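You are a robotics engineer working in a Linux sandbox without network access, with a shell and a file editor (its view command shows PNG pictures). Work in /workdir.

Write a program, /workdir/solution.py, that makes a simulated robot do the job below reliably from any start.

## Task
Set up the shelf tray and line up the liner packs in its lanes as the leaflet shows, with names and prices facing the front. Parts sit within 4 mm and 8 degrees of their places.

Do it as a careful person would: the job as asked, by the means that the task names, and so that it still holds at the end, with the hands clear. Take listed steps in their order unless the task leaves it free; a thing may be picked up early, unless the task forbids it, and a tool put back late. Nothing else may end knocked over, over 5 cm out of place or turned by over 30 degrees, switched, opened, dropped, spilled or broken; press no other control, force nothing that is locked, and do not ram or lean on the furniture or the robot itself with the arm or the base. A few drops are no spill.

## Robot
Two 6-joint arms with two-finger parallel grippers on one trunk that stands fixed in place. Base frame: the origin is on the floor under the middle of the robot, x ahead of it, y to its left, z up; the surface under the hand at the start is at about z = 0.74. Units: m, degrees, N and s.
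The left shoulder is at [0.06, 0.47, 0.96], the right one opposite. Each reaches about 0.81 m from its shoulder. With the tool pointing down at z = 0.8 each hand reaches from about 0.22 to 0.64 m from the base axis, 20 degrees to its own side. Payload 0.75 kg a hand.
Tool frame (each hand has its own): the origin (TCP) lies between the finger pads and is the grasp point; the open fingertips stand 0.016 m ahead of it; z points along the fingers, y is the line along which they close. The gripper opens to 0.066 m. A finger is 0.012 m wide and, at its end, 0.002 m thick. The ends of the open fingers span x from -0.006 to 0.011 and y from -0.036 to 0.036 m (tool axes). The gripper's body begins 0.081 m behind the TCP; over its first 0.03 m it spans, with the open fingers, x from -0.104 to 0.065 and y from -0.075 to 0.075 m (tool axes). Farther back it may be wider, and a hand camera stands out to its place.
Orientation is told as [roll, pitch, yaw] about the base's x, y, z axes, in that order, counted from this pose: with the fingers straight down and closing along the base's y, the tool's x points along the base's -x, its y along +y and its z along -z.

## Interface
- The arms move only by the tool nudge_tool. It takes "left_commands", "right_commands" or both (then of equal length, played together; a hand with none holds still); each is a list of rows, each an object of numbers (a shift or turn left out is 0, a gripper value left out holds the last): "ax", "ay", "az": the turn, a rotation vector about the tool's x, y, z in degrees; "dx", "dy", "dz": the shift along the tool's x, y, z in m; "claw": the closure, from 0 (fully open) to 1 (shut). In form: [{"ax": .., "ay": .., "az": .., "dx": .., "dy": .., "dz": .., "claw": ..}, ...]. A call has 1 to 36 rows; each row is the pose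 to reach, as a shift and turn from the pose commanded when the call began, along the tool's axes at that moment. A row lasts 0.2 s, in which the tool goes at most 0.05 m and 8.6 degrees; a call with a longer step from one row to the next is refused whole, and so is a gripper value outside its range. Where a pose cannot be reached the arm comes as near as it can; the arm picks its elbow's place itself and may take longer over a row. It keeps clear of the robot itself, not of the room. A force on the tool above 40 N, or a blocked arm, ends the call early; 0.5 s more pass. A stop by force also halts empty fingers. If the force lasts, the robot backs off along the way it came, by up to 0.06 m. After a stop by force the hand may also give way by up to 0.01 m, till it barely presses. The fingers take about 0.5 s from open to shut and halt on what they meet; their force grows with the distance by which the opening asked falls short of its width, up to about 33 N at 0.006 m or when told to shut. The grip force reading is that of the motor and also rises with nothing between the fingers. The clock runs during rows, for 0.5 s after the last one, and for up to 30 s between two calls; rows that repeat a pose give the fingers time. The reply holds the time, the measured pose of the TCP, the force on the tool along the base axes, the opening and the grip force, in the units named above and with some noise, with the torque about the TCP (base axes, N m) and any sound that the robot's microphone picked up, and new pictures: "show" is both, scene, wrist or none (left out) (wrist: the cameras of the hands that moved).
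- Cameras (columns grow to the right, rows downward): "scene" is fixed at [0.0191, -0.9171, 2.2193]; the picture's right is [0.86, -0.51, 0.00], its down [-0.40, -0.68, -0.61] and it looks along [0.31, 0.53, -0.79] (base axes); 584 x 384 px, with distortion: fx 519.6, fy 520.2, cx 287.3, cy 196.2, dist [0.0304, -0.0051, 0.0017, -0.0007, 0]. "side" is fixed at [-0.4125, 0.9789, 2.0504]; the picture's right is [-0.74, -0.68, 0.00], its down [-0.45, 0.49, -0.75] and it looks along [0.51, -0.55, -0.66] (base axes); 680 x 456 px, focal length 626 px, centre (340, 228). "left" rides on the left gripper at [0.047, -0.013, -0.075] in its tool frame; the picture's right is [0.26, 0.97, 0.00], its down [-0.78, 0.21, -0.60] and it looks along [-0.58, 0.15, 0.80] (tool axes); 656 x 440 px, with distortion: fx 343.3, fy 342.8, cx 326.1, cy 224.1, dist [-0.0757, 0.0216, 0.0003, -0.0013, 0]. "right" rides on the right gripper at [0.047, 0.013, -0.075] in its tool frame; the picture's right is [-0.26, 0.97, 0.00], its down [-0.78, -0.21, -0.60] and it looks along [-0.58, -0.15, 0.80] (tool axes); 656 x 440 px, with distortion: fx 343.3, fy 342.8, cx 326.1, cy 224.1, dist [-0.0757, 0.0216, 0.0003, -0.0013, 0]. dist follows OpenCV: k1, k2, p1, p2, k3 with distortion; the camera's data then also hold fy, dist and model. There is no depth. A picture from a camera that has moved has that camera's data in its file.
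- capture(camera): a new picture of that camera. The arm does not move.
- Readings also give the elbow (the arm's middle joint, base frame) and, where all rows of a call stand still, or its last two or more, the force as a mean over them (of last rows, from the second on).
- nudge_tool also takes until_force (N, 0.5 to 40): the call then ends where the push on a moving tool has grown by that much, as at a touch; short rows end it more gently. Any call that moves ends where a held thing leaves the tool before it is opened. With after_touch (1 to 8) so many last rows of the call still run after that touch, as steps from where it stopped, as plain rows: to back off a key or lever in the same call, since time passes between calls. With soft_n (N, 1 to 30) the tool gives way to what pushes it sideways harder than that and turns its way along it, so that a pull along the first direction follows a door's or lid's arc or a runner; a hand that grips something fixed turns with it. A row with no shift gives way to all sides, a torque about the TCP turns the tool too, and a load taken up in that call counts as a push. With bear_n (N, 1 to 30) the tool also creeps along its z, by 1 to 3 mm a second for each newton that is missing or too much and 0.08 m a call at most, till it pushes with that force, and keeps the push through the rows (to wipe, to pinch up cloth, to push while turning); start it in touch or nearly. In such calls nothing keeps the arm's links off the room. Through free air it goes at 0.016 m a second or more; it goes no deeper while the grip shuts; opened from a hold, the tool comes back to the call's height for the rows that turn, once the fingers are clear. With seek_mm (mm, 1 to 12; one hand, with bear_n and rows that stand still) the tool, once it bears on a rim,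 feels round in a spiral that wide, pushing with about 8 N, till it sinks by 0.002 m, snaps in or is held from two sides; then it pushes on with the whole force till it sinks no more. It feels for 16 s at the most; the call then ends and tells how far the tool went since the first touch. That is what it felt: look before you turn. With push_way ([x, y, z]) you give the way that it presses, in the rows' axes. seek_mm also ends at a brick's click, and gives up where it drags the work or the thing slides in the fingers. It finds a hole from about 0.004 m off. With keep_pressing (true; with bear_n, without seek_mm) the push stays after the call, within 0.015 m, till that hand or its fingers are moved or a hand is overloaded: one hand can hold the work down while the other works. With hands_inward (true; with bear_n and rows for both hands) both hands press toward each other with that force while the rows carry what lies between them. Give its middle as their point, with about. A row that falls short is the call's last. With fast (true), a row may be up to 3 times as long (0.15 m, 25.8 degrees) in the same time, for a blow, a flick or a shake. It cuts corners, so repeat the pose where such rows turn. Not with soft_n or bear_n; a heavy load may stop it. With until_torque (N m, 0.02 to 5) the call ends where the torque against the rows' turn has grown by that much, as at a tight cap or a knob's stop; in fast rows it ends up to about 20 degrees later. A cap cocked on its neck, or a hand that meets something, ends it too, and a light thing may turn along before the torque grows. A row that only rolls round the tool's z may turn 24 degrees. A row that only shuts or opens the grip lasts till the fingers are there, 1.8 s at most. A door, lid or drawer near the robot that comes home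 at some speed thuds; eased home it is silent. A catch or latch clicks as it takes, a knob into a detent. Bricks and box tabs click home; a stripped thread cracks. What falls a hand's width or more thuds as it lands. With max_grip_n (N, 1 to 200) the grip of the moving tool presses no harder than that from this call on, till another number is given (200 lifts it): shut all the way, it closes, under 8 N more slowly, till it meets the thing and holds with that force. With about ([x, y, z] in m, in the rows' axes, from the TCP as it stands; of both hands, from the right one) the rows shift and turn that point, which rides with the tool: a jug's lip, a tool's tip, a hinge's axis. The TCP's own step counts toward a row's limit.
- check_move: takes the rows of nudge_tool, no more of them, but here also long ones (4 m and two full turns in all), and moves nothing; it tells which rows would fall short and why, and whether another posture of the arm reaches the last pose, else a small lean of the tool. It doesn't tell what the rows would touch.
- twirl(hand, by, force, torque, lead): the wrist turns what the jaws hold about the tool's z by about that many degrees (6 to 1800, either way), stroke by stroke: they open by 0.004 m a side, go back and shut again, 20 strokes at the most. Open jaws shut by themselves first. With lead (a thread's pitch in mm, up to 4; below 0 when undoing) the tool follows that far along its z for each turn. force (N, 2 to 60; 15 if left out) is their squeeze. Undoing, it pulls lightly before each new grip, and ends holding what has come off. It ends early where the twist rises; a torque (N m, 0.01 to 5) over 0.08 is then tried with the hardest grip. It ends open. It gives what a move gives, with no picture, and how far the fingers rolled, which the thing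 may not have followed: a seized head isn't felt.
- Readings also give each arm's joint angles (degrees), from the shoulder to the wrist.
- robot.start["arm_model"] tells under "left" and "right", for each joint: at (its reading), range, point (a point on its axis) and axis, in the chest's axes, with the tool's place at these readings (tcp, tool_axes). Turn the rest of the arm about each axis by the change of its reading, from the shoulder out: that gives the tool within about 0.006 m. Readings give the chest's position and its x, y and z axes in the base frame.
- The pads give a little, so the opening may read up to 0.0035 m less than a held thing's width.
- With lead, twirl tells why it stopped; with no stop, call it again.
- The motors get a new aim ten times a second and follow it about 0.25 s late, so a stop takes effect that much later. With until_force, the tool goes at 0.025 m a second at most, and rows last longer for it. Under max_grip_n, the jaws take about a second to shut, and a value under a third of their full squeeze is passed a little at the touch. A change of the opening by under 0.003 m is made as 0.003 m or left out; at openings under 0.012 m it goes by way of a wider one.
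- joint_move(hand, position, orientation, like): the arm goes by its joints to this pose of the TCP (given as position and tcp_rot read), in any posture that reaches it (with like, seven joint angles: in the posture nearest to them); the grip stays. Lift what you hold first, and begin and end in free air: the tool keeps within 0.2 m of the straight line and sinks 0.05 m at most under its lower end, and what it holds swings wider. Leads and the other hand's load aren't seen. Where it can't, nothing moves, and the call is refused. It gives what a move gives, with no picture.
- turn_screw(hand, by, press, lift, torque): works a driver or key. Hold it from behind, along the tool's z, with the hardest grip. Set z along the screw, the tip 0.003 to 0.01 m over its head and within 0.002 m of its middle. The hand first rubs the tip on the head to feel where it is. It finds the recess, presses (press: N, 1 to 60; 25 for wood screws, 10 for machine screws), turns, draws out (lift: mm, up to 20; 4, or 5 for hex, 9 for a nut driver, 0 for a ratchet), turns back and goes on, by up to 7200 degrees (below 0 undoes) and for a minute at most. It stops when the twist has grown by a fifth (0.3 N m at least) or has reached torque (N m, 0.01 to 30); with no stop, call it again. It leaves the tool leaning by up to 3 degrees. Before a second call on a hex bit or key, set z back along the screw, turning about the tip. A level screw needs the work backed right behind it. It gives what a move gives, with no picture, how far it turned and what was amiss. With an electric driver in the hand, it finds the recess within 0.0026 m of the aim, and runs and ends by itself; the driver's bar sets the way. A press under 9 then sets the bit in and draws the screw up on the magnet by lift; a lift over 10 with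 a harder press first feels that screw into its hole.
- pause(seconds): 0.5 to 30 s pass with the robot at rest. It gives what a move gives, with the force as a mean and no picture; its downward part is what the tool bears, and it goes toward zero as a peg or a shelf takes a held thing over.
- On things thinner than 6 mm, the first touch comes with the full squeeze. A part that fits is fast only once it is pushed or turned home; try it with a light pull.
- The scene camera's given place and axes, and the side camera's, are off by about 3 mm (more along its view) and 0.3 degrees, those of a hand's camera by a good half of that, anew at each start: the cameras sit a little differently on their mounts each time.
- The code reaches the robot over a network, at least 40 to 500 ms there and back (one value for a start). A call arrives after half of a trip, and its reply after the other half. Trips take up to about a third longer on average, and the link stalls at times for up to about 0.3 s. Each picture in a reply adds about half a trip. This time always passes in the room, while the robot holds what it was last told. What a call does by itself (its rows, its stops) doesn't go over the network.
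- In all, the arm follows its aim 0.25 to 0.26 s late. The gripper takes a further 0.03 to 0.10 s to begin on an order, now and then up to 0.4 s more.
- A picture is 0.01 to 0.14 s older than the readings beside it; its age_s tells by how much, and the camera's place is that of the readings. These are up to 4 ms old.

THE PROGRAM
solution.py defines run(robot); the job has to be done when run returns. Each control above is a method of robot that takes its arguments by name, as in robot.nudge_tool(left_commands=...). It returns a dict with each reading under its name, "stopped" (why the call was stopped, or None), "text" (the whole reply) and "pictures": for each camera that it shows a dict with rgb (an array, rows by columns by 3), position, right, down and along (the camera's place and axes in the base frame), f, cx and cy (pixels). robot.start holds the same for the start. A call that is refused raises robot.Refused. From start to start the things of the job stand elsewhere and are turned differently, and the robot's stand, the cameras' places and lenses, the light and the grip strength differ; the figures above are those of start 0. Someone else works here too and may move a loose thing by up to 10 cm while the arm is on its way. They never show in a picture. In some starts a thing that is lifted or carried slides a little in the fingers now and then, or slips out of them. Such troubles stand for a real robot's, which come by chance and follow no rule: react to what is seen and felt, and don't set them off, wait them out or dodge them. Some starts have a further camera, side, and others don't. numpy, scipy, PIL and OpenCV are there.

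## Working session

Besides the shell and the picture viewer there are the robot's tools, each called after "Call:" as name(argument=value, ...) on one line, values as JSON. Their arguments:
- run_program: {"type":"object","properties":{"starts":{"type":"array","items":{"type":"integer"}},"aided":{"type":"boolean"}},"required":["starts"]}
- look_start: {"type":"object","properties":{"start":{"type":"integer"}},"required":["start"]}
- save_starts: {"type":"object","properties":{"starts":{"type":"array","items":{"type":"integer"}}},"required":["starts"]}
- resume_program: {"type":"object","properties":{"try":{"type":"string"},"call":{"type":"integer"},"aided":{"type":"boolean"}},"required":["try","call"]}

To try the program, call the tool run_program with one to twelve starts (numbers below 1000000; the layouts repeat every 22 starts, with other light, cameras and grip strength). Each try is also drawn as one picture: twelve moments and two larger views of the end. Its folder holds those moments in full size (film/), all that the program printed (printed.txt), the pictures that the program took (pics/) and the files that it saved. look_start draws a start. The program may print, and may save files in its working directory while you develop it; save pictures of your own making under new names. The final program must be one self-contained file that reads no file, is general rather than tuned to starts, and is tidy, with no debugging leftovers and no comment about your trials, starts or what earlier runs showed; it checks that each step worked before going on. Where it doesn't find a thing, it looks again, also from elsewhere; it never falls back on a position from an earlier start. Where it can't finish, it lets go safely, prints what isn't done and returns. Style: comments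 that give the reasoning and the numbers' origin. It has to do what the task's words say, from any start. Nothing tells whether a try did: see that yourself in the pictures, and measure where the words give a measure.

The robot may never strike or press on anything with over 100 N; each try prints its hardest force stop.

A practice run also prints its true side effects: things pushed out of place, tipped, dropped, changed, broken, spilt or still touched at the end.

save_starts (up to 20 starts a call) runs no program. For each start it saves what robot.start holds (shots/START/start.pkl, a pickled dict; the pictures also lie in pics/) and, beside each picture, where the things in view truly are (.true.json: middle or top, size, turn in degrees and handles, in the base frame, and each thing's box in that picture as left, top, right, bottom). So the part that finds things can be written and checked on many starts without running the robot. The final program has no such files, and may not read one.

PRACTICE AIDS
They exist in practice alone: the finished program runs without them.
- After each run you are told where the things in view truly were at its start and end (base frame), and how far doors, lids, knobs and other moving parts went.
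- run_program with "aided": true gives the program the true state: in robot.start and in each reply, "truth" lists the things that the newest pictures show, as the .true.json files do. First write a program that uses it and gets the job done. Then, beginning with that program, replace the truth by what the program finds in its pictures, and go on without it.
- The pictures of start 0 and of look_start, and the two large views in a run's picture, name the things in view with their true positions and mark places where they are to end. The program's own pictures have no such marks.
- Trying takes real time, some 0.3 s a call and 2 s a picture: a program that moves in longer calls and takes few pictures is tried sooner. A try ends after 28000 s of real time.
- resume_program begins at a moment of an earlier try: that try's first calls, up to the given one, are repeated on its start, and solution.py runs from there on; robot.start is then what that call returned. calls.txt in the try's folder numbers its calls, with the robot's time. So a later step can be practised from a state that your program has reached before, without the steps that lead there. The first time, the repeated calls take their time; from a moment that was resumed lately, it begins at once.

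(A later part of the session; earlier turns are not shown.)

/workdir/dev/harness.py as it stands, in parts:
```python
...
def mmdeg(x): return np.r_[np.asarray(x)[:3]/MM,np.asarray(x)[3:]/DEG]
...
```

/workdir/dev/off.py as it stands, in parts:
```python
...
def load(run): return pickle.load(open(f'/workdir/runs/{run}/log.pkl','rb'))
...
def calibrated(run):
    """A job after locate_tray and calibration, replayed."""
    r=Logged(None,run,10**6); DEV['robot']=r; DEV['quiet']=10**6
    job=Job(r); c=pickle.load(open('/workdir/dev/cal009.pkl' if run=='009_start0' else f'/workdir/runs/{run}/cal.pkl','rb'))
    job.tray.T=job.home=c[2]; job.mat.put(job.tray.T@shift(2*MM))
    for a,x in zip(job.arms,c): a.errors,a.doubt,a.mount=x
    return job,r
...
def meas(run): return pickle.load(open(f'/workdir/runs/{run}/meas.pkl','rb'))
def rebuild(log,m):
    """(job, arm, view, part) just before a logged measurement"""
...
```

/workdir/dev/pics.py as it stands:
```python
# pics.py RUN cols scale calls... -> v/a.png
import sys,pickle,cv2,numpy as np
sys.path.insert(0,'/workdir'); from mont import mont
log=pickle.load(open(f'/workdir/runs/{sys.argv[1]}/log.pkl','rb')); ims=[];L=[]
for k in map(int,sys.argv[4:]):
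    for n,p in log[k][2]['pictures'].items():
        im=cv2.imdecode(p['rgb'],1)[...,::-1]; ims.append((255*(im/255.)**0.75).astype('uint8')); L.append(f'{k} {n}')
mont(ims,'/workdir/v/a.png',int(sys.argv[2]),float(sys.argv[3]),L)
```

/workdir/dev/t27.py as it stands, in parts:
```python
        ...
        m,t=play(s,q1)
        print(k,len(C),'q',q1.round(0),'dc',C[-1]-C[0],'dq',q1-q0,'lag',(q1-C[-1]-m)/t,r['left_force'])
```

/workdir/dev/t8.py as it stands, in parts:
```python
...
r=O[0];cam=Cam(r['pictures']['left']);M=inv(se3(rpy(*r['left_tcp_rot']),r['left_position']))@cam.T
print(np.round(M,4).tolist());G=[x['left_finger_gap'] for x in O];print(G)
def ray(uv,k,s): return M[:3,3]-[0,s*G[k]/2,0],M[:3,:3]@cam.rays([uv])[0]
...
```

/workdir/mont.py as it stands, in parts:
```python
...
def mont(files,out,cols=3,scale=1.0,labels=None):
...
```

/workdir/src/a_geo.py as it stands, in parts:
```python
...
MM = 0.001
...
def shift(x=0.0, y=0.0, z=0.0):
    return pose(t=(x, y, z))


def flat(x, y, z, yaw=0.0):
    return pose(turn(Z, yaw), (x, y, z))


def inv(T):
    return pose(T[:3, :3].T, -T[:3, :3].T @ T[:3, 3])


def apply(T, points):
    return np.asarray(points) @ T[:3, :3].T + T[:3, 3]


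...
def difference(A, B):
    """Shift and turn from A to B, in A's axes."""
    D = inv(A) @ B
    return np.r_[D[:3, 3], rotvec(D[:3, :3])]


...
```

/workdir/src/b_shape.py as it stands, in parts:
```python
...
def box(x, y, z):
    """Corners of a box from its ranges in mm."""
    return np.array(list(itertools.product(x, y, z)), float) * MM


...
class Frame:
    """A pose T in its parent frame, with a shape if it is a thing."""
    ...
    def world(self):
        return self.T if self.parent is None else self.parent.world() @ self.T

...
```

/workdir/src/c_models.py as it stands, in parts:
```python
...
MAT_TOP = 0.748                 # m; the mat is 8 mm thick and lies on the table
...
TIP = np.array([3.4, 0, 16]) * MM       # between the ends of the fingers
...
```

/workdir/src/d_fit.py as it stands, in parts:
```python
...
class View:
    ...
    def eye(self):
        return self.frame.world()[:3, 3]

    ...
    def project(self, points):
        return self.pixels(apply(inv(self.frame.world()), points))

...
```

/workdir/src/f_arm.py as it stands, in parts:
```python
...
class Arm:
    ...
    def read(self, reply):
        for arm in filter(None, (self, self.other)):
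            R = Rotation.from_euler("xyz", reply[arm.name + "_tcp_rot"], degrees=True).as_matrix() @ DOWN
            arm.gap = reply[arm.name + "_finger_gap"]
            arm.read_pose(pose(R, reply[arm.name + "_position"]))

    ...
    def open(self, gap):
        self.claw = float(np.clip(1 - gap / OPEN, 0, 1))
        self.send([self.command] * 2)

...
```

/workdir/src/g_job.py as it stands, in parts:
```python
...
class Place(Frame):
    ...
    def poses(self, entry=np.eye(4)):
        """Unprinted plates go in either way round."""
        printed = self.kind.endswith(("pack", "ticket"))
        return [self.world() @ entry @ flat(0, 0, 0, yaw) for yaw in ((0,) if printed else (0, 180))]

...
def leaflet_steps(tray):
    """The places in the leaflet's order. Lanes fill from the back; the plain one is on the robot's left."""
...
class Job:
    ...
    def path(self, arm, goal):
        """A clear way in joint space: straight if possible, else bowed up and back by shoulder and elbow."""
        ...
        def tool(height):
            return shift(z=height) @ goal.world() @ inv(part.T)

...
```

```bash
cd /workdir && sed -n 60,120p dev/off.py; cat > /tmp/t.py <<'EOF'
exec(open('/workdir/dev/off.py').read())
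np.set_printoptions(precision=1)
for run,a,b in (('030_start16',237,262),('028_start7',313,326)):
    log=load(run);job,r=calibrated(run);arm=job.arms[1]
    M={m['call']:m for m in meas(run) if m['part'] is not None}
    for k in range(a,b):
        n,kw,r=log[k]
        if 'right_position' in r and 'right_commands' in kw:
            arm.read(r);print(k,n,len(kw['right_commands']),'tip',(apply(arm.tool.T,TIP)-(0,0,MAT_TOP))/MM,'q',arm.q,'F',r['right_force'],r['right_torque'],r['right_finger_gap'])
        if k in M:
            m=M[k];t=min(r['truth'],key=lambda t:np.linalg.norm(t['centre']-apply(m['T'],.021*Z)))
            print(k,'   meas',m['ok'],mmdeg(difference(m['tray']@flat(8*MM,0,5.5*MM),m['T'])),t['centre'],t['yaw'],t['tilt'],t['foot_top_z'],[ (t['centre'],t['yaw']) for t in r['truth'] if 'tray' in t['name']])
EOF
python3 /tmp/t.py
```

```text
def at(run,n,state=None):
    """job restored from a checkpoint, arms at their readings of call n; returns job, log"""
    r=Logged(None,run,0); DEV['robot']=r; DEV['quiet']=10**6
    job=restore(r,run,state or n); log=load(run)
    return job,log
def view_at(job,log,n):
    k=max(k for k in range(n) if 'left_position' in log[k][2]); job.arms[0].read(log[k][2])
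    return next(views(job,log,n,n+1))[1:]
def meas(run): return pickle.load(open(f'/workdir/runs/{run}/meas.pkl','rb'))
def rebuild(log,m):
    """(job, arm, view, part) just before a logged measurement"""
    r=Logged.__new__(Logged); r.robot=None; r.log=log[:m['call']+1]; r.old=[]; r.Refused=Exception; r.start=r.last=thaw(log[0][2]); DEV['robot']=r; DEV['quiet']=10**6
    job=Job(r); d=m['before']
    for a,s in zip(job.arms,d['arms']): a.__dict__.update(s); a.tool.T=a.pose_at(a.q)
    job.tray.T,job.home=d['tray'],d['home']; job.mat.put(d['mat'])
    for kind,T,tag,standing in d['parts']:
        p=Part(kind,T,standing); p.parent=job.tray if tag=='tray' else None if tag is None else job.arms[tag].tool; job.parts.append(p)
        if tag in (0,1): job.arms[tag].held=p
    for p,k in zip(job.places,d['places']): p.part=None if k is None else job.parts[k]
    arm=job.arms[m['arm']]; k=max(k for k in range(m['call']+1) if log[k][0]=='capture' and log[k][1]['camera']==arm.name)
    job.truth=log[k][2]['truth']
    return job,arm,arm.view(thaw(log[k][2])['pictures'][arm.name]),None if m['part'] is None else job.parts[m['part']]
def true_of(job,part):
    c=apply(part.world(),part.height/2*Z); T=[t for t in job.truth if part.kind.split()[-1] in t['name']]
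    return min(T,key=lambda t:np.linalg.norm(t['centre']-c)) if T else None
def true_tray(job): return next((t for t in job.truth if 'tray' in t['name']),None)
237 nudge_tool 9 tip [ 556.8 -158.8  108.2] q [  39.7   34.3   82.1  -28.8   41.4 -118.7] F [6.1, 3.9, -1.4] [0.03, 0.05, -0.04] 0.0018
238 nudge_tool 14 tip [402.9  50.2 113.7] q [  67.    51.4   49.1  -30.5   68.3 -100.4] F [0.1, 1.0, -1.2] [-0.01, 0.13, -0.03] 0.0018
239 nudge_tool 8 tip [401.1  50.9  60.5] q [ 67.2  55.3  52.  -32.   62.8 -96.7] F [6.4, 18.9, -1.7] [-0.36, 0.0, -0.22] 0.0018
242    meas True [-3.5 -1.5 29.7 -2.1  4.1  0. ] [0.435, 0.049, 0.804] -90.0 4 [0.775, 0.834] [([0.428, 0.049, 0.757], -90.0)]
243 nudge_tool 7 tip [402.3  51.   45.1] q [ 68.1  54.8  57.6 -38.   56.7 -89.4] F [1.7, 4.1, -3.2] [0.0, -0.02, 0.1] 0.0018
244 nudge_tool 5 tip [402.8  51.6  45.6] q [ 68.1  54.9  57.6 -38.2  56.5 -88.8] F [7.2, 17.0, -1.9] [-0.37, 0.14, -0.24] 0.0018
245 nudge_tool 5 tip [401.1  51.6  44.4] q [ 68.1  54.7  57.9 -37.7  56.3 -89.5] F [-2.7, -7.6, -2.7] [0.2, -0.07, 0.17] 0.0018
246 nudge_tool 5 tip [402.1  50.8  44.8] q [ 68.   54.7  57.9 -37.9  56.4 -89.5] F [5.1, 13.9, -3.3] [-0.08, -0.06, -0.05] 0.0018
247 nudge_tool 5 tip [402.1  50.9  44.8] q [ 68.1  54.8  57.7 -37.9  56.6 -89.3] F [-3.0, -7.8, -2.9] [0.08, -0.07, 0.11] 0.0018
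248 nudge_tool 10 tip [401.4  56.2  29. ] q [ 68.4  56.7  57.5 -39.3  54.4 -87.2] F [5.8, 17.4, 0.2] [-0.21, -0.19, -0.33] 0.0018
249    meas True [-1.7  5.1 -0.   1.  -0.   0. ] [0.435, 0.055, 0.775] -90.0 3 [0.754, 0.796] [([0.428, 0.049, 0.757], -90.0)]
250 nudge_tool 6 tip [402.6  50.5  50.3] q [ 68.2  54.2  58.1 -38.5  56.8 -89.6] F [-1.2, -6.7, -2.7] [0.36, 0.07, 0.16] 0.0018
251 nudge_tool 5 tip [403.   50.5  46.4] q [ 68.2  54.6  58.1 -38.8  56.4 -88.9] F [2.3, 5.3, -3.1] [-0.02, -0.04, -0.01] 0.0018
252 nudge_tool 5 tip [402.8  50.8  46.1] q [ 68.2  54.6  58.2 -38.8  56.3 -88.9] F [1.9, 6.5, -2.6] [-0.17, -0.05, -0.02] 0.0018
253 nudge_tool 5 tip [403.3  51.2  46. ] q [ 68.2  54.9  57.6 -38.7  56.7 -89.1] F [6.5, 17.0, -2.5] [-0.15, 0.16, -0.21] 0.0018
254 nudge_tool 5 tip [402.6  51.5  44.6] q [ 68.2  54.8  58.  -38.7  56.2 -89. ] F [-4.7, -15.6, -2.0] [0.33, -0.07, 0.25] 0.0018
255 nudge_tool 5 tip [403.9  52.2  47.4] q [ 68.2  54.8  57.6 -38.9  56.5 -89. ] F [-1.7, -4.8, -1.7] [0.21, 0.11, 0.14] 0.0018
256 nudge_tool 11 tip [404.   53.   32.2] q [ 68.4  56.9  56.7 -39.9  56.1 -87.8] F [-2.0, -0.2, 2.5] [0.23, 0.14, 0.13] 0.0019
257    meas True [ 2.  -0.8  5.1 -1.3 -2.  -0.1] [0.438, 0.051, 0.78] -90.0 3 [0.754, 0.806] [([0.429, 0.051, 0.757], -90.0)]
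258 nudge_tool 6 tip [404.2  58.7  67.3] q [ 67.8  52.8  57.2 -36.7  56.2 -90.4] F [-5.5, -13.4, -2.6] [0.32, -0.07, 0.22] 0.0018
259 nudge_tool 7 tip [404.3  59.3  59.9] q [ 67.9  53.8  56.6 -36.8  56.1 -89.8] F [7.9, 18.4, -2.7] [-0.36, 0.1, -0.21] 0.0018
260 nudge_tool 14 tip [405.4  61.5  40.3] q [ 67.8  56.   56.4 -37.7  54.2 -88.4] F [-0.1, -3.4, -1.2] [0.37, 0.08, 0.23] 0.0018
261    meas True [ 2.9  9.4 12.5  2.7 -0.8  0. ] [0.439, 0.06, 0.787] -90.0 5 [0.764, 0.811] [([0.429, 0.051, 0.757], -90.0)]
313 nudge_tool 9 tip [ 550.6 -159.8  104.5] q [  35.2   35.4   78.5  -11.5   44.2 -136.5] F [8.5, 5.8, -0.1] [-0.34, 0.26, -0.08] 0.0019
314 nudge_tool 13 tip [401.8  52.1 112.1] q [  63.6   54.6   40.5  -20.6   75.  -112.5] F [0.2, 2.4, -0.5] [-0.35, 0.07, -0.11] 0.0019
315 nudge_tool 8 tip [399.1  51.9  61.6] q [  63.8   56.7   46.2  -21.6   67.7 -109.2] F [9.2, 21.1, -0.5] [-0.33, 0.23, -0.16] 0.0019
317    meas True [-2.  -1.8 33.6 -2.   0.1 -0.2] [0.438, 0.05, 0.809] -90.0 0 [0.788, 0.83] [([0.431, 0.051, 0.757], -90.0)]
318 nudge_tool 7 tip [401.2  53.3  45.3] q [  63.4   56.7   49.6  -21.6   62.5 -108. ] F [1.4, 2.9, -2.3] [0.11, 0.02, 0.02] 0.0019
319 nudge_tool 5 tip [401.   52.4  45.4] q [  63.4   56.7   49.5  -21.7   62.9 -107.9] F [2.3, 5.1, -1.0] [-0.35, 0.22, -0.14] 0.0019
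320 nudge_tool 11 tip [401.5  52.4  30.8] q [  63.4   58.2   49.5  -22.1   61.7 -107.4] F [2.9, 7.0, 1.9] [0.25, -0.04, 0.08] 0.0019
321    meas True [ 0.6 -1.3  4.2 -1.3 -2.1  0. ] [0.44, 0.051, 0.78] -90.0 2 [0.754, 0.806] [([0.431, 0.051, 0.757], -90.0)]
322 nudge_tool 6 tip [402.5  57.7  65. ] q [  62.7   54.9   48.9  -18.9   63.1 -109.6] F [2.7, 7.0, -2.3] [-0.23, 0.09, -0.07] 0.0019
323 nudge_tool 7 tip [403.6  57.4  60.4] q [  62.6   55.3   49.1  -19.    62.5 -109.6] F [-6.3, -11.4, -3.4] [0.34, -0.2, 0.12] 0.0019
324 nudge_tool 14 tip [403.8  57.8  37.6] q [  62.7   57.4   49.3  -19.5   60.5 -108.4] F [2.8, 7.4, -0.4] [-0.24, 0.14, -0.07] 0.0019
325    meas True [ 2.1  6.5  9.1  2.3 -0.9 -0.1] [0.442, 0.057, 0.785] -90.0 5 [0.761, 0.808] [([0.431, 0.051, 0.757], -90.0)]
```

```bash
cd /workdir && cat > dev/t71.py <<'EOF'
import re,sys,glob
for f in sum([sorted(glob.glob(f'/workdir/runs/{a}*/printed.txt')) for a in sys.argv[1:]],[]):
    out=[];put=None
    for l in open(f):
        if m:=re.match(r'\[(\d+)\] grasp (\w) (\w+ ?\w*)\[',l): kind=m[3];arm=m[2]
        if m:=re.match(r'\[(\d+)\]  put at \[\s*(\S+)\s+(\S+).*tip \[\s*(\S+).*tilt (\S+)',l): put=m
        if put and (m:=re.match(r'\[(\d+)\] +(released|FREE)',l)):
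            if 'pack' not in kind: out.append(f"{arm}{kind[0]}({float(put[2]):.0f},{float(put[3]):.0f}|{float(put[4]):.0f},{put[5]}):{int(m[1])-int(put[1])}{'!' if m[2]=='FREE' else ''}")
            put=None
    print(f.split('/')[3],' '.join(out))
EOF
python3 dev/t71.py 026 028 030
python3 dev/pics.py 030_start16 3 0.65 548 551 552 554 556 560; grep -n "capture" runs/030_start16/calls.txt | awk '$1+0>545 && $1+0<562'
```

```text
026_start1 Rb(-122,-0|0,-0):15 Rb(138,0|-58,42):15 Rd(8,-0|-0,18):12 Ld(8,88|-36,12):16
026_start5 Rb(-122,-0|-30,-0):16 Lb(138,0|29,-36):16 Rd(8,-88|-37,-0):16 Ld(8,88|-36,30):41! Ld(8,-88|-39,35):13 Ld(8,88|-38,24):15 Rd(8,-0|-73,24):16 Rd(8,-88|0,18):13 Rf(-122,0|-57,6):13 Rp(-137,-44|-1,-12):17 Lp(-137,44|-0,12):15 Rr(-137,-44|-0,-12):16
026_start6 Rb(-122,-0|-28,0):15 Lb(138,-0|58,-36):14 Rd(8,-88|-35,0):16 Ld(8,88|-36,36):49 Rd(8,0|-73,24):12 Rd(8,-88|0,18):14 Rf(-122,0|-30,18):35 Rp(-137,-44|1,-12):13 Lp(-137,44|-0,12):16 Rr(-137,-44|-0,-12):12
026_start7 Rb(-122,0|-29,-0):16 Lb(138,-0|57,-36):16 Rd(8,0|-37,30):16 Ld(8,88|1,6):28 Rd(8,0|-36,30):16 Rd(8,-88|-36,0):12 Rf(-122,0|-57,6):15 Rp(-137,44|-1,-30):14 Rr(-137,-44|-1,-12):12
026_start8 Rb(-122,0|-28,-0):13 Lb(138,-0|56,-36):16 Rd(8,0|-37,30):16 Ld(8,88|0,-0):12 Rd(8,0|-37,30):16 Rd(8,-88|-36,-0):13
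026_start9 Rb(-122,0|-28,-0):15 Lb(138,-0|57,-30):16 Rd(8,-88|-36,0):13 Ld(8,88|-37,24):16 Rd(8,-0|-36,36):33 Rd(8,-88|1,18):37 Lb(138,-0|29,-48):14
028_start1 Rb(-122,-0|-0,-0):20 Lb(138,-0|77,-42):12 Rd(8,88|-73,36):14 Rd(8,-0|0,18):11 Rd(8,-88|-36,0):11
028_start10 Rb(-122,0|-28,-0):67!
028_start12 Rb(-122,0|-28,-0):38 Lb(138,0|57,-36):16 Rd(8,0|-37,30):26 Ld(8,88|0,6):16 Rd(8,0|-36,30):16 Rd(8,-88|-37,-0):13
028_start7 Rb(-122,0|-30,-0):31 Lb(138,-0|76,-30):16 Rd(8,0|-36,30):22 Ld(8,88|1,12):14 Rd(8,0|-36,30):51! Rd(156,-212|-36,24):18 Rd(8,-0|-37,24):32! Rd(157,-210|-37,21):23 Rd(8,0|-73,24):16 Rd(8,-88|-37,0):14 Rf(-122,-0|-57,6):13 Rp(-137,44|-0,-30):18 Rr(-137,-44|1,-12):12
028_start8 Rb(-122,0|-28,-0):27 Lb(138,-0|57,-36):12 Rd(8,0|-37,30):35! Rd(156,-162|-36,28):23 Rd(8,-88|-38,30):21 Ld(8,88|-37,36):16 Rd(8,-0|-37,30):14 Rd(8,-88|-37,-0):15
028_start9 Rb(-122,0|-30,-0):22 Lb(138,0|28,-36):15 Rd(8,-88|-38,-0):19 Ld(8,88|-37,24):15 Rd(8,0|-73,24):16 Rd(8,-88|0,18):49! Rd(159,-214|0,22):22 Rd(8,-88|-37,18):23
030_start10 Rb(-122,0|-28,0):18 Lb(138,-0|29,-36):34 Rd(8,-88|1,18):21 Ld(8,88|-36,24):21 Rd(8,0|-37,36):40 Rd(8,-88|-36,-0):13 Rf(-122,-0|-29,18):15 Rp(-137,-44|-0,-12):21 Lp(-137,44|1,12):14 Rr(-137,-44|1,-12):13
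030_start12 Rb(-122,0|-28,-0):23 Lb(138,0|58,-36):12 Rd(8,0|-38,30):54 Ld(8,88|-1,6):16 Rd(8,0|-37,30):13 Rd(8,-88|-36,-0):13 Rf(-122,-0|-58,6):12 Rp(-137,-44|-0,-12):20 Lp(-137,44|0,12):16 Rr(-137,-44|-1,-12):14
030_start13 Rb(-122,-0|-29,-0):20 Lb(138,0|30,-36):15 Rd(8,-88|-1,18):22 Ld(8,88|-37,30):13 Rd(8,-0|-73,24):15 Rd(8,-88|1,24):15 Rf(-122,0|-29,18):14 Rp(-137,-44|-1,-12):21 Lp(-137,44|-1,12):16 Rr(-137,-44|-0,-12):12
030_start14 Rb(-122,-0|-29,-0):20 Lb(138,-0|58,-36):15 Rd(8,-88|-38,-0):19 Ld(8,88|-36,36):16 Rd(8,0|-37,30):40 Rd(8,-88|0,18):15 Rf(-122,0|-1,24):15 Rp(-137,-44|0,-12):21 Lp(-137,44|-0,12):18 Rr(-137,-44|1,-12):21
030_start15 Rb(-122,0|-28,0):22 Lb(138,-0|57,-36):16 Rd(8,-88|-36,0):19 Ld(8,88|-37,24):16 Rd(8,-0|-36,30):13 Rd(8,-88|-37,6):15 Rf(-122,-0|-58,6):15 Rp(-137,-44|1,-12):17 Lp(-137,44|-0,12):13 Rr(-137,-44|1,-12):34
030_start16 Rb(-122,-0|-29,-0):21 Lb(138,0|57,-36):16 Rd(8,-0|-36,30):22 Ld(8,88|1,6):17 Rd(8,0|-37,30):40! Rd(162,-210|-36,33):23 Rd(8,0|-74,24):23 Rd(8,-88|-38,-0):15 Rf(-122,0|-28,18):16 Rp(-137,-44|-1,-12):20 Lp(-137,44|-0,12):20 Rr(-137,-44|0,-12):15
546:546 1297.4 s capture
548:548 1305.0 s capture
552:552 1310.5 s capture
558:558 1324.5 s capture
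560:560 1328.7 s capture
```

```bash
cd /workdir && cat > dev/t72.py <<'EOF'
exec(open('/workdir/dev/off.py').read())
import glob
np.set_printoptions(precision=1)
for run in [f.split('/')[-1] for a in sys.argv[1:] for f in sorted(glob.glob(f'/workdir/runs/{a}*'))]:
    log=load(run);M=meas(run);job,r=calibrated(run);print(run)
    for i,m in enumerate(M):
        if m['part'] is None: continue
        kind,T,tag,_=m['before']['parts'][m['part']]
        if tag not in(0,1) or kind!='divider': continue
        arm=job.arms[tag];k=m['call']
        P=min([p for pl in leaflet_steps(Frame(m['tray']))[1:4] for p in pl.poses()],key=lambda p:np.linalg.norm(difference(p,m['T'])*(1,1,.2,.01,.01,.1)))
        if abs((inv(m['tray'])@P)[1,3])>.01 or tag==0: continue
        s=np.sign(P[0,0]);x=mmdeg(difference(P,m['T']@shift(z=0)))*(s,s,1,s,s,1)
        ks=[j for j in range(k,k-12,-1) if arm.name+'_commands' in log[j][1]][:2];tips=[]
        for j in ks: arm.read(log[j][2]);tips.append(apply(inv(m['tray'])@arm.tool.T,TIP)/MM)
        tr=log[k][2]['truth']; tray=next((t for t in tr if 'tray' in t['name']),None)
        c=apply(m['T'],21*MM*Z); t=min(tr,key=lambda t:np.linalg.norm(t['centre']-c))
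        e=((c-m['tray'][:3,3]+m['tray'][2,3]*Z)-(np.array(t['centre'])-np.r_[tray['centre'][:2],0]))/MM if tray else ''
        print(' ',k,'LR'[tag],'grip %.0f'%(inv(T)[0,3]/MM),'ok' if m['ok'] else 'NO','est',x,'est-true',e,t['tilt'],'| tip',tips[1],'->',tips[0])
EOF
python3 dev/t72.py 028_start7 028_start8 030_start10 030_start12 030_start14 030_start13 | cut -c1-200
```

```text
028_start7
  178 R grip -47 ok est [-0.4 -2.7 35.7 -2.1  0.3 -0.2] est-true [ 0.7 -1.  -0.1] 0 | tip [-27.9  -1.6 113. ] -> [-27.9  -1.3  62.4]
  185 R grip -46 ok est [ 1.1 -0.6  0.6 -0.7  0.2 -0.1] est-true [ 1.2 -0.4 -0.2] 1 | tip [-27.4  -0.3  43.8] -> [-26.2   0.7  28.4]
  238 R grip -47 ok est [-2.1 -2.4 32.  -2.   0.  -0.3] est-true [-1.  -0.8 -0.2] 0 | tip [-30.6  -0.8 109.1] -> [-29.2  -1.2  59.5]
  245 R grip -46 ok est [-1.   5.3 -0.   1.3  0.  -0. ] est-true [-1.  -1.2 -0.2] 3 | tip [-27.8   1.7  44.3] -> [-28.7   5.9  28. ]
  252 R grip -47 ok est [ 2.3  4.7  6.2  1.  -2.7 -0.5] est-true [-0.6 -0.7  0.2] 4 | tip [-27.3   0.8  43.9] -> [-26.8   5.2  31.6]
  260 R grip -47 ok est [-0.6  6.1  0.5  0.5  0.1  0.2] est-true [-0.6 -1.2  0.4] 3 | tip [-29.    1.2  42.1] -> [-28.4   6.2  27.5]
  264 R grip -47 ok est [ 0.3  0.1 33.6  0.1  0.   0.4] est-true [-0.7 -2.1 -0.5] 2 | tip [-29.2   2.4  48.1] -> [-27.6   0.7  61. ]
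  270 R grip -47 ok est [-0.3  1.3  3.9 -0.7 -1.3  1. ] est-true [-1.7 -1.5 -1.2] 3 | tip [-27.6  -0.3  45.7] -> [-28.    2.   30.7]
  278 R grip -46 ok est [ 3.6  5.   6.   1.6 -2.9 -0.1] est-true [-1.5 -0.7 -0. ] 5 | tip [-27.2   1.8  44.8] -> [-25.    5.4  31. ]
  283 R grip -46 ok est [ 2.8  4.6  6.1  1.1 -3.  -0.2] est-true [-1.3  0.1  0.2] 5 | tip [-27.4   1.   43.8] -> [-26.    5.1  31. ]
  317 R grip -47 ok est [-2.  -1.8 33.6 -2.   0.1 -0.2] est-true [-0.9 -0.2 -0.6] 0 | tip [-29.    0.9 111.8] -> [-31.6   0.5  61.2]
  321 R grip -47 ok est [ 0.7 -1.3  4.2 -1.3 -2.1  0. ] est-true [-1.1 -0.9 -0.9] 2 | tip [-29.8   0.7  44.9] -> [-29.4   0.6  30.3]
  325 R grip -46 ok est [ 2.1  6.5  9.1  2.3 -0.9 -0.1] est-true [-1.2 -0.5 -0.8] 5 | tip [-27.5   5.9  59.7] -> [-27.2   6.3  37. ]
  329 R grip -46 ok est [ 3.5  4.1  9.6  0.8 -0.8 -0.2] est-true [-0.7 -1.3 -0.3] 3 | tip [-25.3   7.5  65.8] -> [-26.5   5.   36.6]
  333 R grip -47 ok est [ 1.4  3.3 46.5  1.1 -0.3 -0.2] est-true [-1.7 -1.4 -0.4] 3 | tip [-27.6   4.7  64.9] -> [-28.2   3.8  72.4]
  336 R grip -46 ok est [ 3.2  4.3  8.6  1.1 -1.5 -0.1] est-true [-1.3 -0.2 -0.3] 4 | tip [-26.9   3.7  60.1] -> [-27.    5.   34.8]
  340 R grip -47 ok est [ 2.5  5.9  9.4  1.3 -0.4  0.2] est-true [-1.7 -0.7 -0.5] 4 | tip [-28.2   4.   57.7] -> [-26.9   6.3  36.3]
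  344 R grip -46 ok est [ 3.6  6.2 11.6  1.3 -1.5  0.2] est-true [-1.  -0.5 -0. ] 4 | tip [-27.1   4.4  57.2] -> [-26.2   6.8  37.1]
  384 R grip -83 ok est [-1.9 -1.8 36.3 -2.5 -0.3 -0. ] est-true [-0.   0.   1.1] 0 | tip [-64.   -1.  109.5] -> [-66.2  -0.   60.6]
  391 R grip -82 ok est [ 0.5 -0.6  0.6 -1.3 -0.1  0.2] est-true [ 0.4 -0.2  0.1] 1 | tip [-65.5  -0.2  41.2] -> [-64.3   0.3  25.8]
028_start8
  165 R grip -48 ok est [ 2.5  0.3 40.6 -1.1 -0.3 -0.1] est-true [ 1.3 -0.4  0.1] 1 | tip [-29.2  -0.6 114.2] -> [-28.1   0.2  65.1]
  171 R grip -48 ok est [ 1.7  2.7  4.2 -0.5 -0.7  1.3] est-true [ 1.4 -0.1 -0.3] 2 | tip [-29.3   1.1  44. ] -> [-28.1   2.8  30.7]
  175 R grip -48 ok est [ 4.   7.5 15.2  2.1 -2.5 -0.2] est-true [ 0.9 -0.3  0.6] 5 | tip [-25.9   5.5  61.6] -> [-26.6   7.8  40.3]
  179 R grip -48 ok est [ 4.6 10.1 10.2  2.1 -0.8  0.1] est-true [2.1 0.4 0.6] 4 | tip [-26.7   6.5  57.4] -> [-25.7  10.3  36.2]
  183 R grip -49 ok est [ 0.1  3.9 49.9  1.7 -0.8 -0.3] est-true [ 0.6 -0.7  0.1] 3 | tip [-27.5   5.1  60.5] -> [-29.    5.2  76.9]
  186 R grip -47 ok est [ 4.3  7.3 12.5  1.6 -0.9  0.2] est-true [ 0.8 -0.3  0.5] 4 | tip [-25.2   5.   59.7] -> [-24.5   7.5  39.1]
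  190 R grip -47 ok est [ 2.2  6.1  9.1  1.6 -0.8  0. ] est-true [ 0.8 -0.5  0.1] 4 | tip [-25.7   6.   59.3] -> [-26.5   6.3  35.5]
  194 R grip -47 ok est [ 2.4  5.7  9.2  1.8 -1.  -0.2] est-true [ 0.9 -0.   0.3] 4 | tip [-27.6   4.5  54.1] -> [-26.4   5.6  35.4]
  293 R grip -48 ok est [-1.3 -3.5 32.5 -1.8  0.4 -0.2] est-true [-0.2 -1.9 -0.1] 0 | tip [-31.4  -0.8 115.3] -> [-28.6  -2.   59.8]
  298 R grip -47 ok est [ 1.  -1.  -0.1 -1.1  0.1 -0. ] est-true [ 0.  -0.6 -0.9] 1 | tip [-28.5   1.7  44.9] -> [-27.7   1.   26.9]
030_start10
  243 R grip -49 ok est [-0.1 -3.4 33.6 -1.9  0.2 -0.4] est-true [ 0.  -0.8 -0.2] 0 | tip [-28.7  -0.1 111.9] -> [-28.8  -1.5  60.2]
  249 R grip -49 ok est [ 2.1 -0.7  5.3 -1.1 -2.  -0.1] est-true [-0.6 -1.3 -1.4] 3 | tip [-28.1   0.7  44.9] -> [-26.5   0.9  31.4]
  255 R grip -48 ok est [ 3.3  1.2  5.1  0.2 -1.4  0.6] est-true [-1.3 -1.9 -1.4] 3 | tip [-27.5   1.4  44.4] -> [-24.6   1.8  31. ]
  263 R grip -47 ok est [ 3.5  3.9  6.9  1.  -3.2 -0.7] est-true [ 0.3 -1.5 -0.6] 4 | tip [-27.    2.1  43.8] -> [-26.    5.   31.5]
  267 R grip -48 ok est [-0.4  0.4 33.9  0.4  0.5  0.4] est-true [-0.2 -1.7 -0.6] 2 | tip [-28.7   0.2  48.2] -> [-28.8   1.   60.5]
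  274 R grip -48 ok est [ 0.7 -1.2 -0.4 -0.7  0.5 -0.2] est-true [-0.2 -0.9 -1. ] 1 | tip [-29.5  -0.8  43.3] -> [-27.9   0.3  26.8]
030_start12
  161 R grip -49 ok est [ 0.  -0.8 35.9 -1.4  0.4 -0.1] est-true [ 0.2 -0.5 -0.7] 0 | tip [-31.    2.7 111.6] -> [-29.7   0.3  61.7]
  167 R grip -48 ok est [ 1.5 -1.5  3.9 -1.5 -1.8 -0.2] est-true [-0.2 -2.  -1.8] 2 | tip [-29.9  -0.3  43.1] -> [-28.5   0.1  28.7]
  173 R grip -48 ok est [-0.5  5.6 -0.2  2.5 -0.1  0.1] est-true [ 0.4 -1.5 -0.8] 4 | tip [-28.9   1.1  43.3] -> [-30.    5.   25.4]
  181 R grip -48 ok est [-0.3  5.3 -0.2  0.9  0.  -0. ] est-true [ 0.6 -1.1 -0.8] 2 | tip [-28.6   2.6  44.2] -> [-29.6   5.2  25.6]
  185 R grip -48 ok est [ 0.1  1.  34.7  0.1  0.5  0.2] est-true [ 0.3 -2.3 -0.8] 2 | tip [-28.7  -1.   46.9] -> [-28.8   1.5  60. ]
  192 R grip -48 ok est [ 1.   1.4  3.7 -0.4 -1.2  1.1] est-true [-0.5 -1.5 -2.2] 2 | tip [-29.2  -0.8  43.3] -> [-28.1   1.2  28.8]
  200 R grip -47 ok est [ 0.6 -1.2 -0.4 -0.5  0.2 -0.1] est-true [-0.3 -1.1 -1. ] 1 | tip [-28.4   0.5  42.8] -> [-28.6  -0.3  25.5]
  257 R grip -48 ok est [-4.5 -3.6 14.5 -2.   0.6 -0.1] est-true [-0.3 -2.1 -0.7] 0 | tip [-31.6  -0.9 116. ] -> [-30.7  -1.9  59.6]
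  261 R grip -46 ok est [ 1.3 -2.5  2.8 -4.5 -1.9 -0.1] est-true [-0.5 -3.  -2.7] 4 | tip [-27.    0.2  62.4] -> [-26.7   1.2  48.1]
030_start14
  216 R grip -48 ok est [-0.2 -1.3 33.1 -1.6  0.3 -0.4] est-true [-0.2 -0.8 -0.8] 0 | tip [-28.    0.1 110.5] -> [-28.7  -0.2  59.7]
  221 R grip -48 ok est [0.5 4.9 6.5 0.8 3.  0.5] est-true [-0.6 -0.3 -0.3] 4 | tip [-28.6   0.7  44.4] -> [-26.3   4.5  35.5]
  229 R grip -48 ok est [ 0.1  5.7  0.6  1.2 -0.3  0.3] est-true [ 0.8  0.3 -0.1] 3 | tip [-28.3  -0.1  44.3] -> [-28.6   5.2  27.4]
  237 R grip -48 ok est [-0.5  5.7  0.7  0.5 -0.1  0.1] est-true [ 0.3 -0.4 -0. ] 2 | tip [-27.4   1.8  45.1] -> [-29.1   5.6  27.5]
  241 R grip -48 ok est [-0.1 -0.5 34.   0.1  0.4 -0.1] est-true [-0.1 -1.5 -0.7] 2 | tip [-27.4  -0.9  48.9] -> [-28.3  -0.4  60.8]
  247 R grip -48 ok est [-0.1 -0.8  0.1 -0.7  0.3 -0.1] est-true [-0.1 -0.5 -0.5] 1 | tip [-28.4  -1.4  43.8] -> [-28.2  -0.2  27.6]
030_start13
  217 R grip -82 ok est [ 0.  -2.  34.5 -1.1  0.5 -0.3] est-true [ 0.2 -1.5 -1.2] 0 | tip [-63.9  -0.3 115. ] -> [-64.4  -1.1  61.8]
  223 R grip -82 ok est [ 0.3 -1.4 -0.5 -1.7  0.3 -0.1] est-true [ 0.3 -1.7 -1.2] 0 | tip [-64.5  -0.   44.8] -> [-63.9   0.   28.2]
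```

View /workdir/v/a.png

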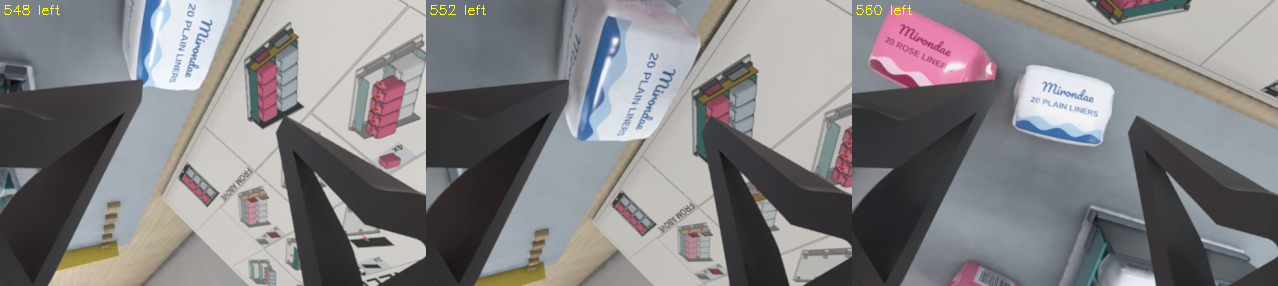

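```bash
cd /workdir && cat > /tmp/t.py <<'EOF'
exec(open('/workdir/dev/off.py').read())
sys.path.insert(0,'/workdir'); from mont import mont
log=load('030_start16')
for k in list(range(552,557))+list(range(566,571))+list(range(594,599)): 
    if 'left_finger_gap' in log[k][2]: print(k,log[k][2]['left_finger_gap'],log[k][2]['left_grasp_force'],log[k][2]['left_force'])
ims=[]
for run,k in (('030_start10',243),('030_start14',216)):
    log=load(run);m=next(m for m in meas(run) if m['call']==k and m['part'] is not None)
    job,arm,v,p=rebuild(log,m);p.put(m['T'],None)
    im=(255*(np.clip(v.rgb,0,255)/255)**.75).astype('uint8');ims.append(im)
    print(apply(inv(p.world()),v.eye())/MM)
    for x in (-.1,.1):
        c=v.project(apply(p.world(),[[x,0,.021]]))[0].astype(int);S=6;o=c-(54,36)
        z=cv2.resize(im[max(o[1],0):o[1]+73,max(o[0],0):o[0]+109],None,fx=S,fy=S,interpolation=cv2.INTER_CUBIC);o=np.maximum(o,0)
        for y in(-1.5,1.5):
            for h in(0,42):
                for q in v.project(apply(p.world(),box(np.arange(-122.5,123,4.9),(y,),(h,)))): cv2.circle(z,tuple(((q-o+.5)*S).astype(int)),2,(255,0,0) if y>0 else (255,255,0),-1)
        Z_=np.zeros((440,656,3),'uint8');Z_[:z.shape[0],:z.shape[1]]=z;ims.append(Z_)
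mont(ims,'/workdir/v/a.png',3,0.8,['']*6)
EOF
python3 /tmp/t.py
```

```text
553 0.0659 0.0 [0.0, 0.2, -1.3]
554 0.0589 15.2 [9.1, -3.9, 0.2]
555 0.0659 0.1 [11.5, -4.8, -1.3]
556 0.0659 0.1 [-7.0, 3.8, -1.6]
567 0.0659 0.0 [4.6, -1.9, -0.2]
568 0.0589 15.4 [9.6, -4.8, 0.6]
569 0.0659 0.1 [4.1, -1.9, 1.4]
570 0.0659 0.2 [-8.0, 4.2, -3.3]
594 0.0659 0.0 [16.0, -5.5, -0.1]
596 0.0659 0.1 [-1.9, -0.4, -0.7]
597 0.0536 15.7 [2.6, -0.8, -0.2]
598 0.0533 14.5 [4.2, -1.1, -1.8]
[153.4 136.3 204.3]
[153.9 135.6 204.1]
```

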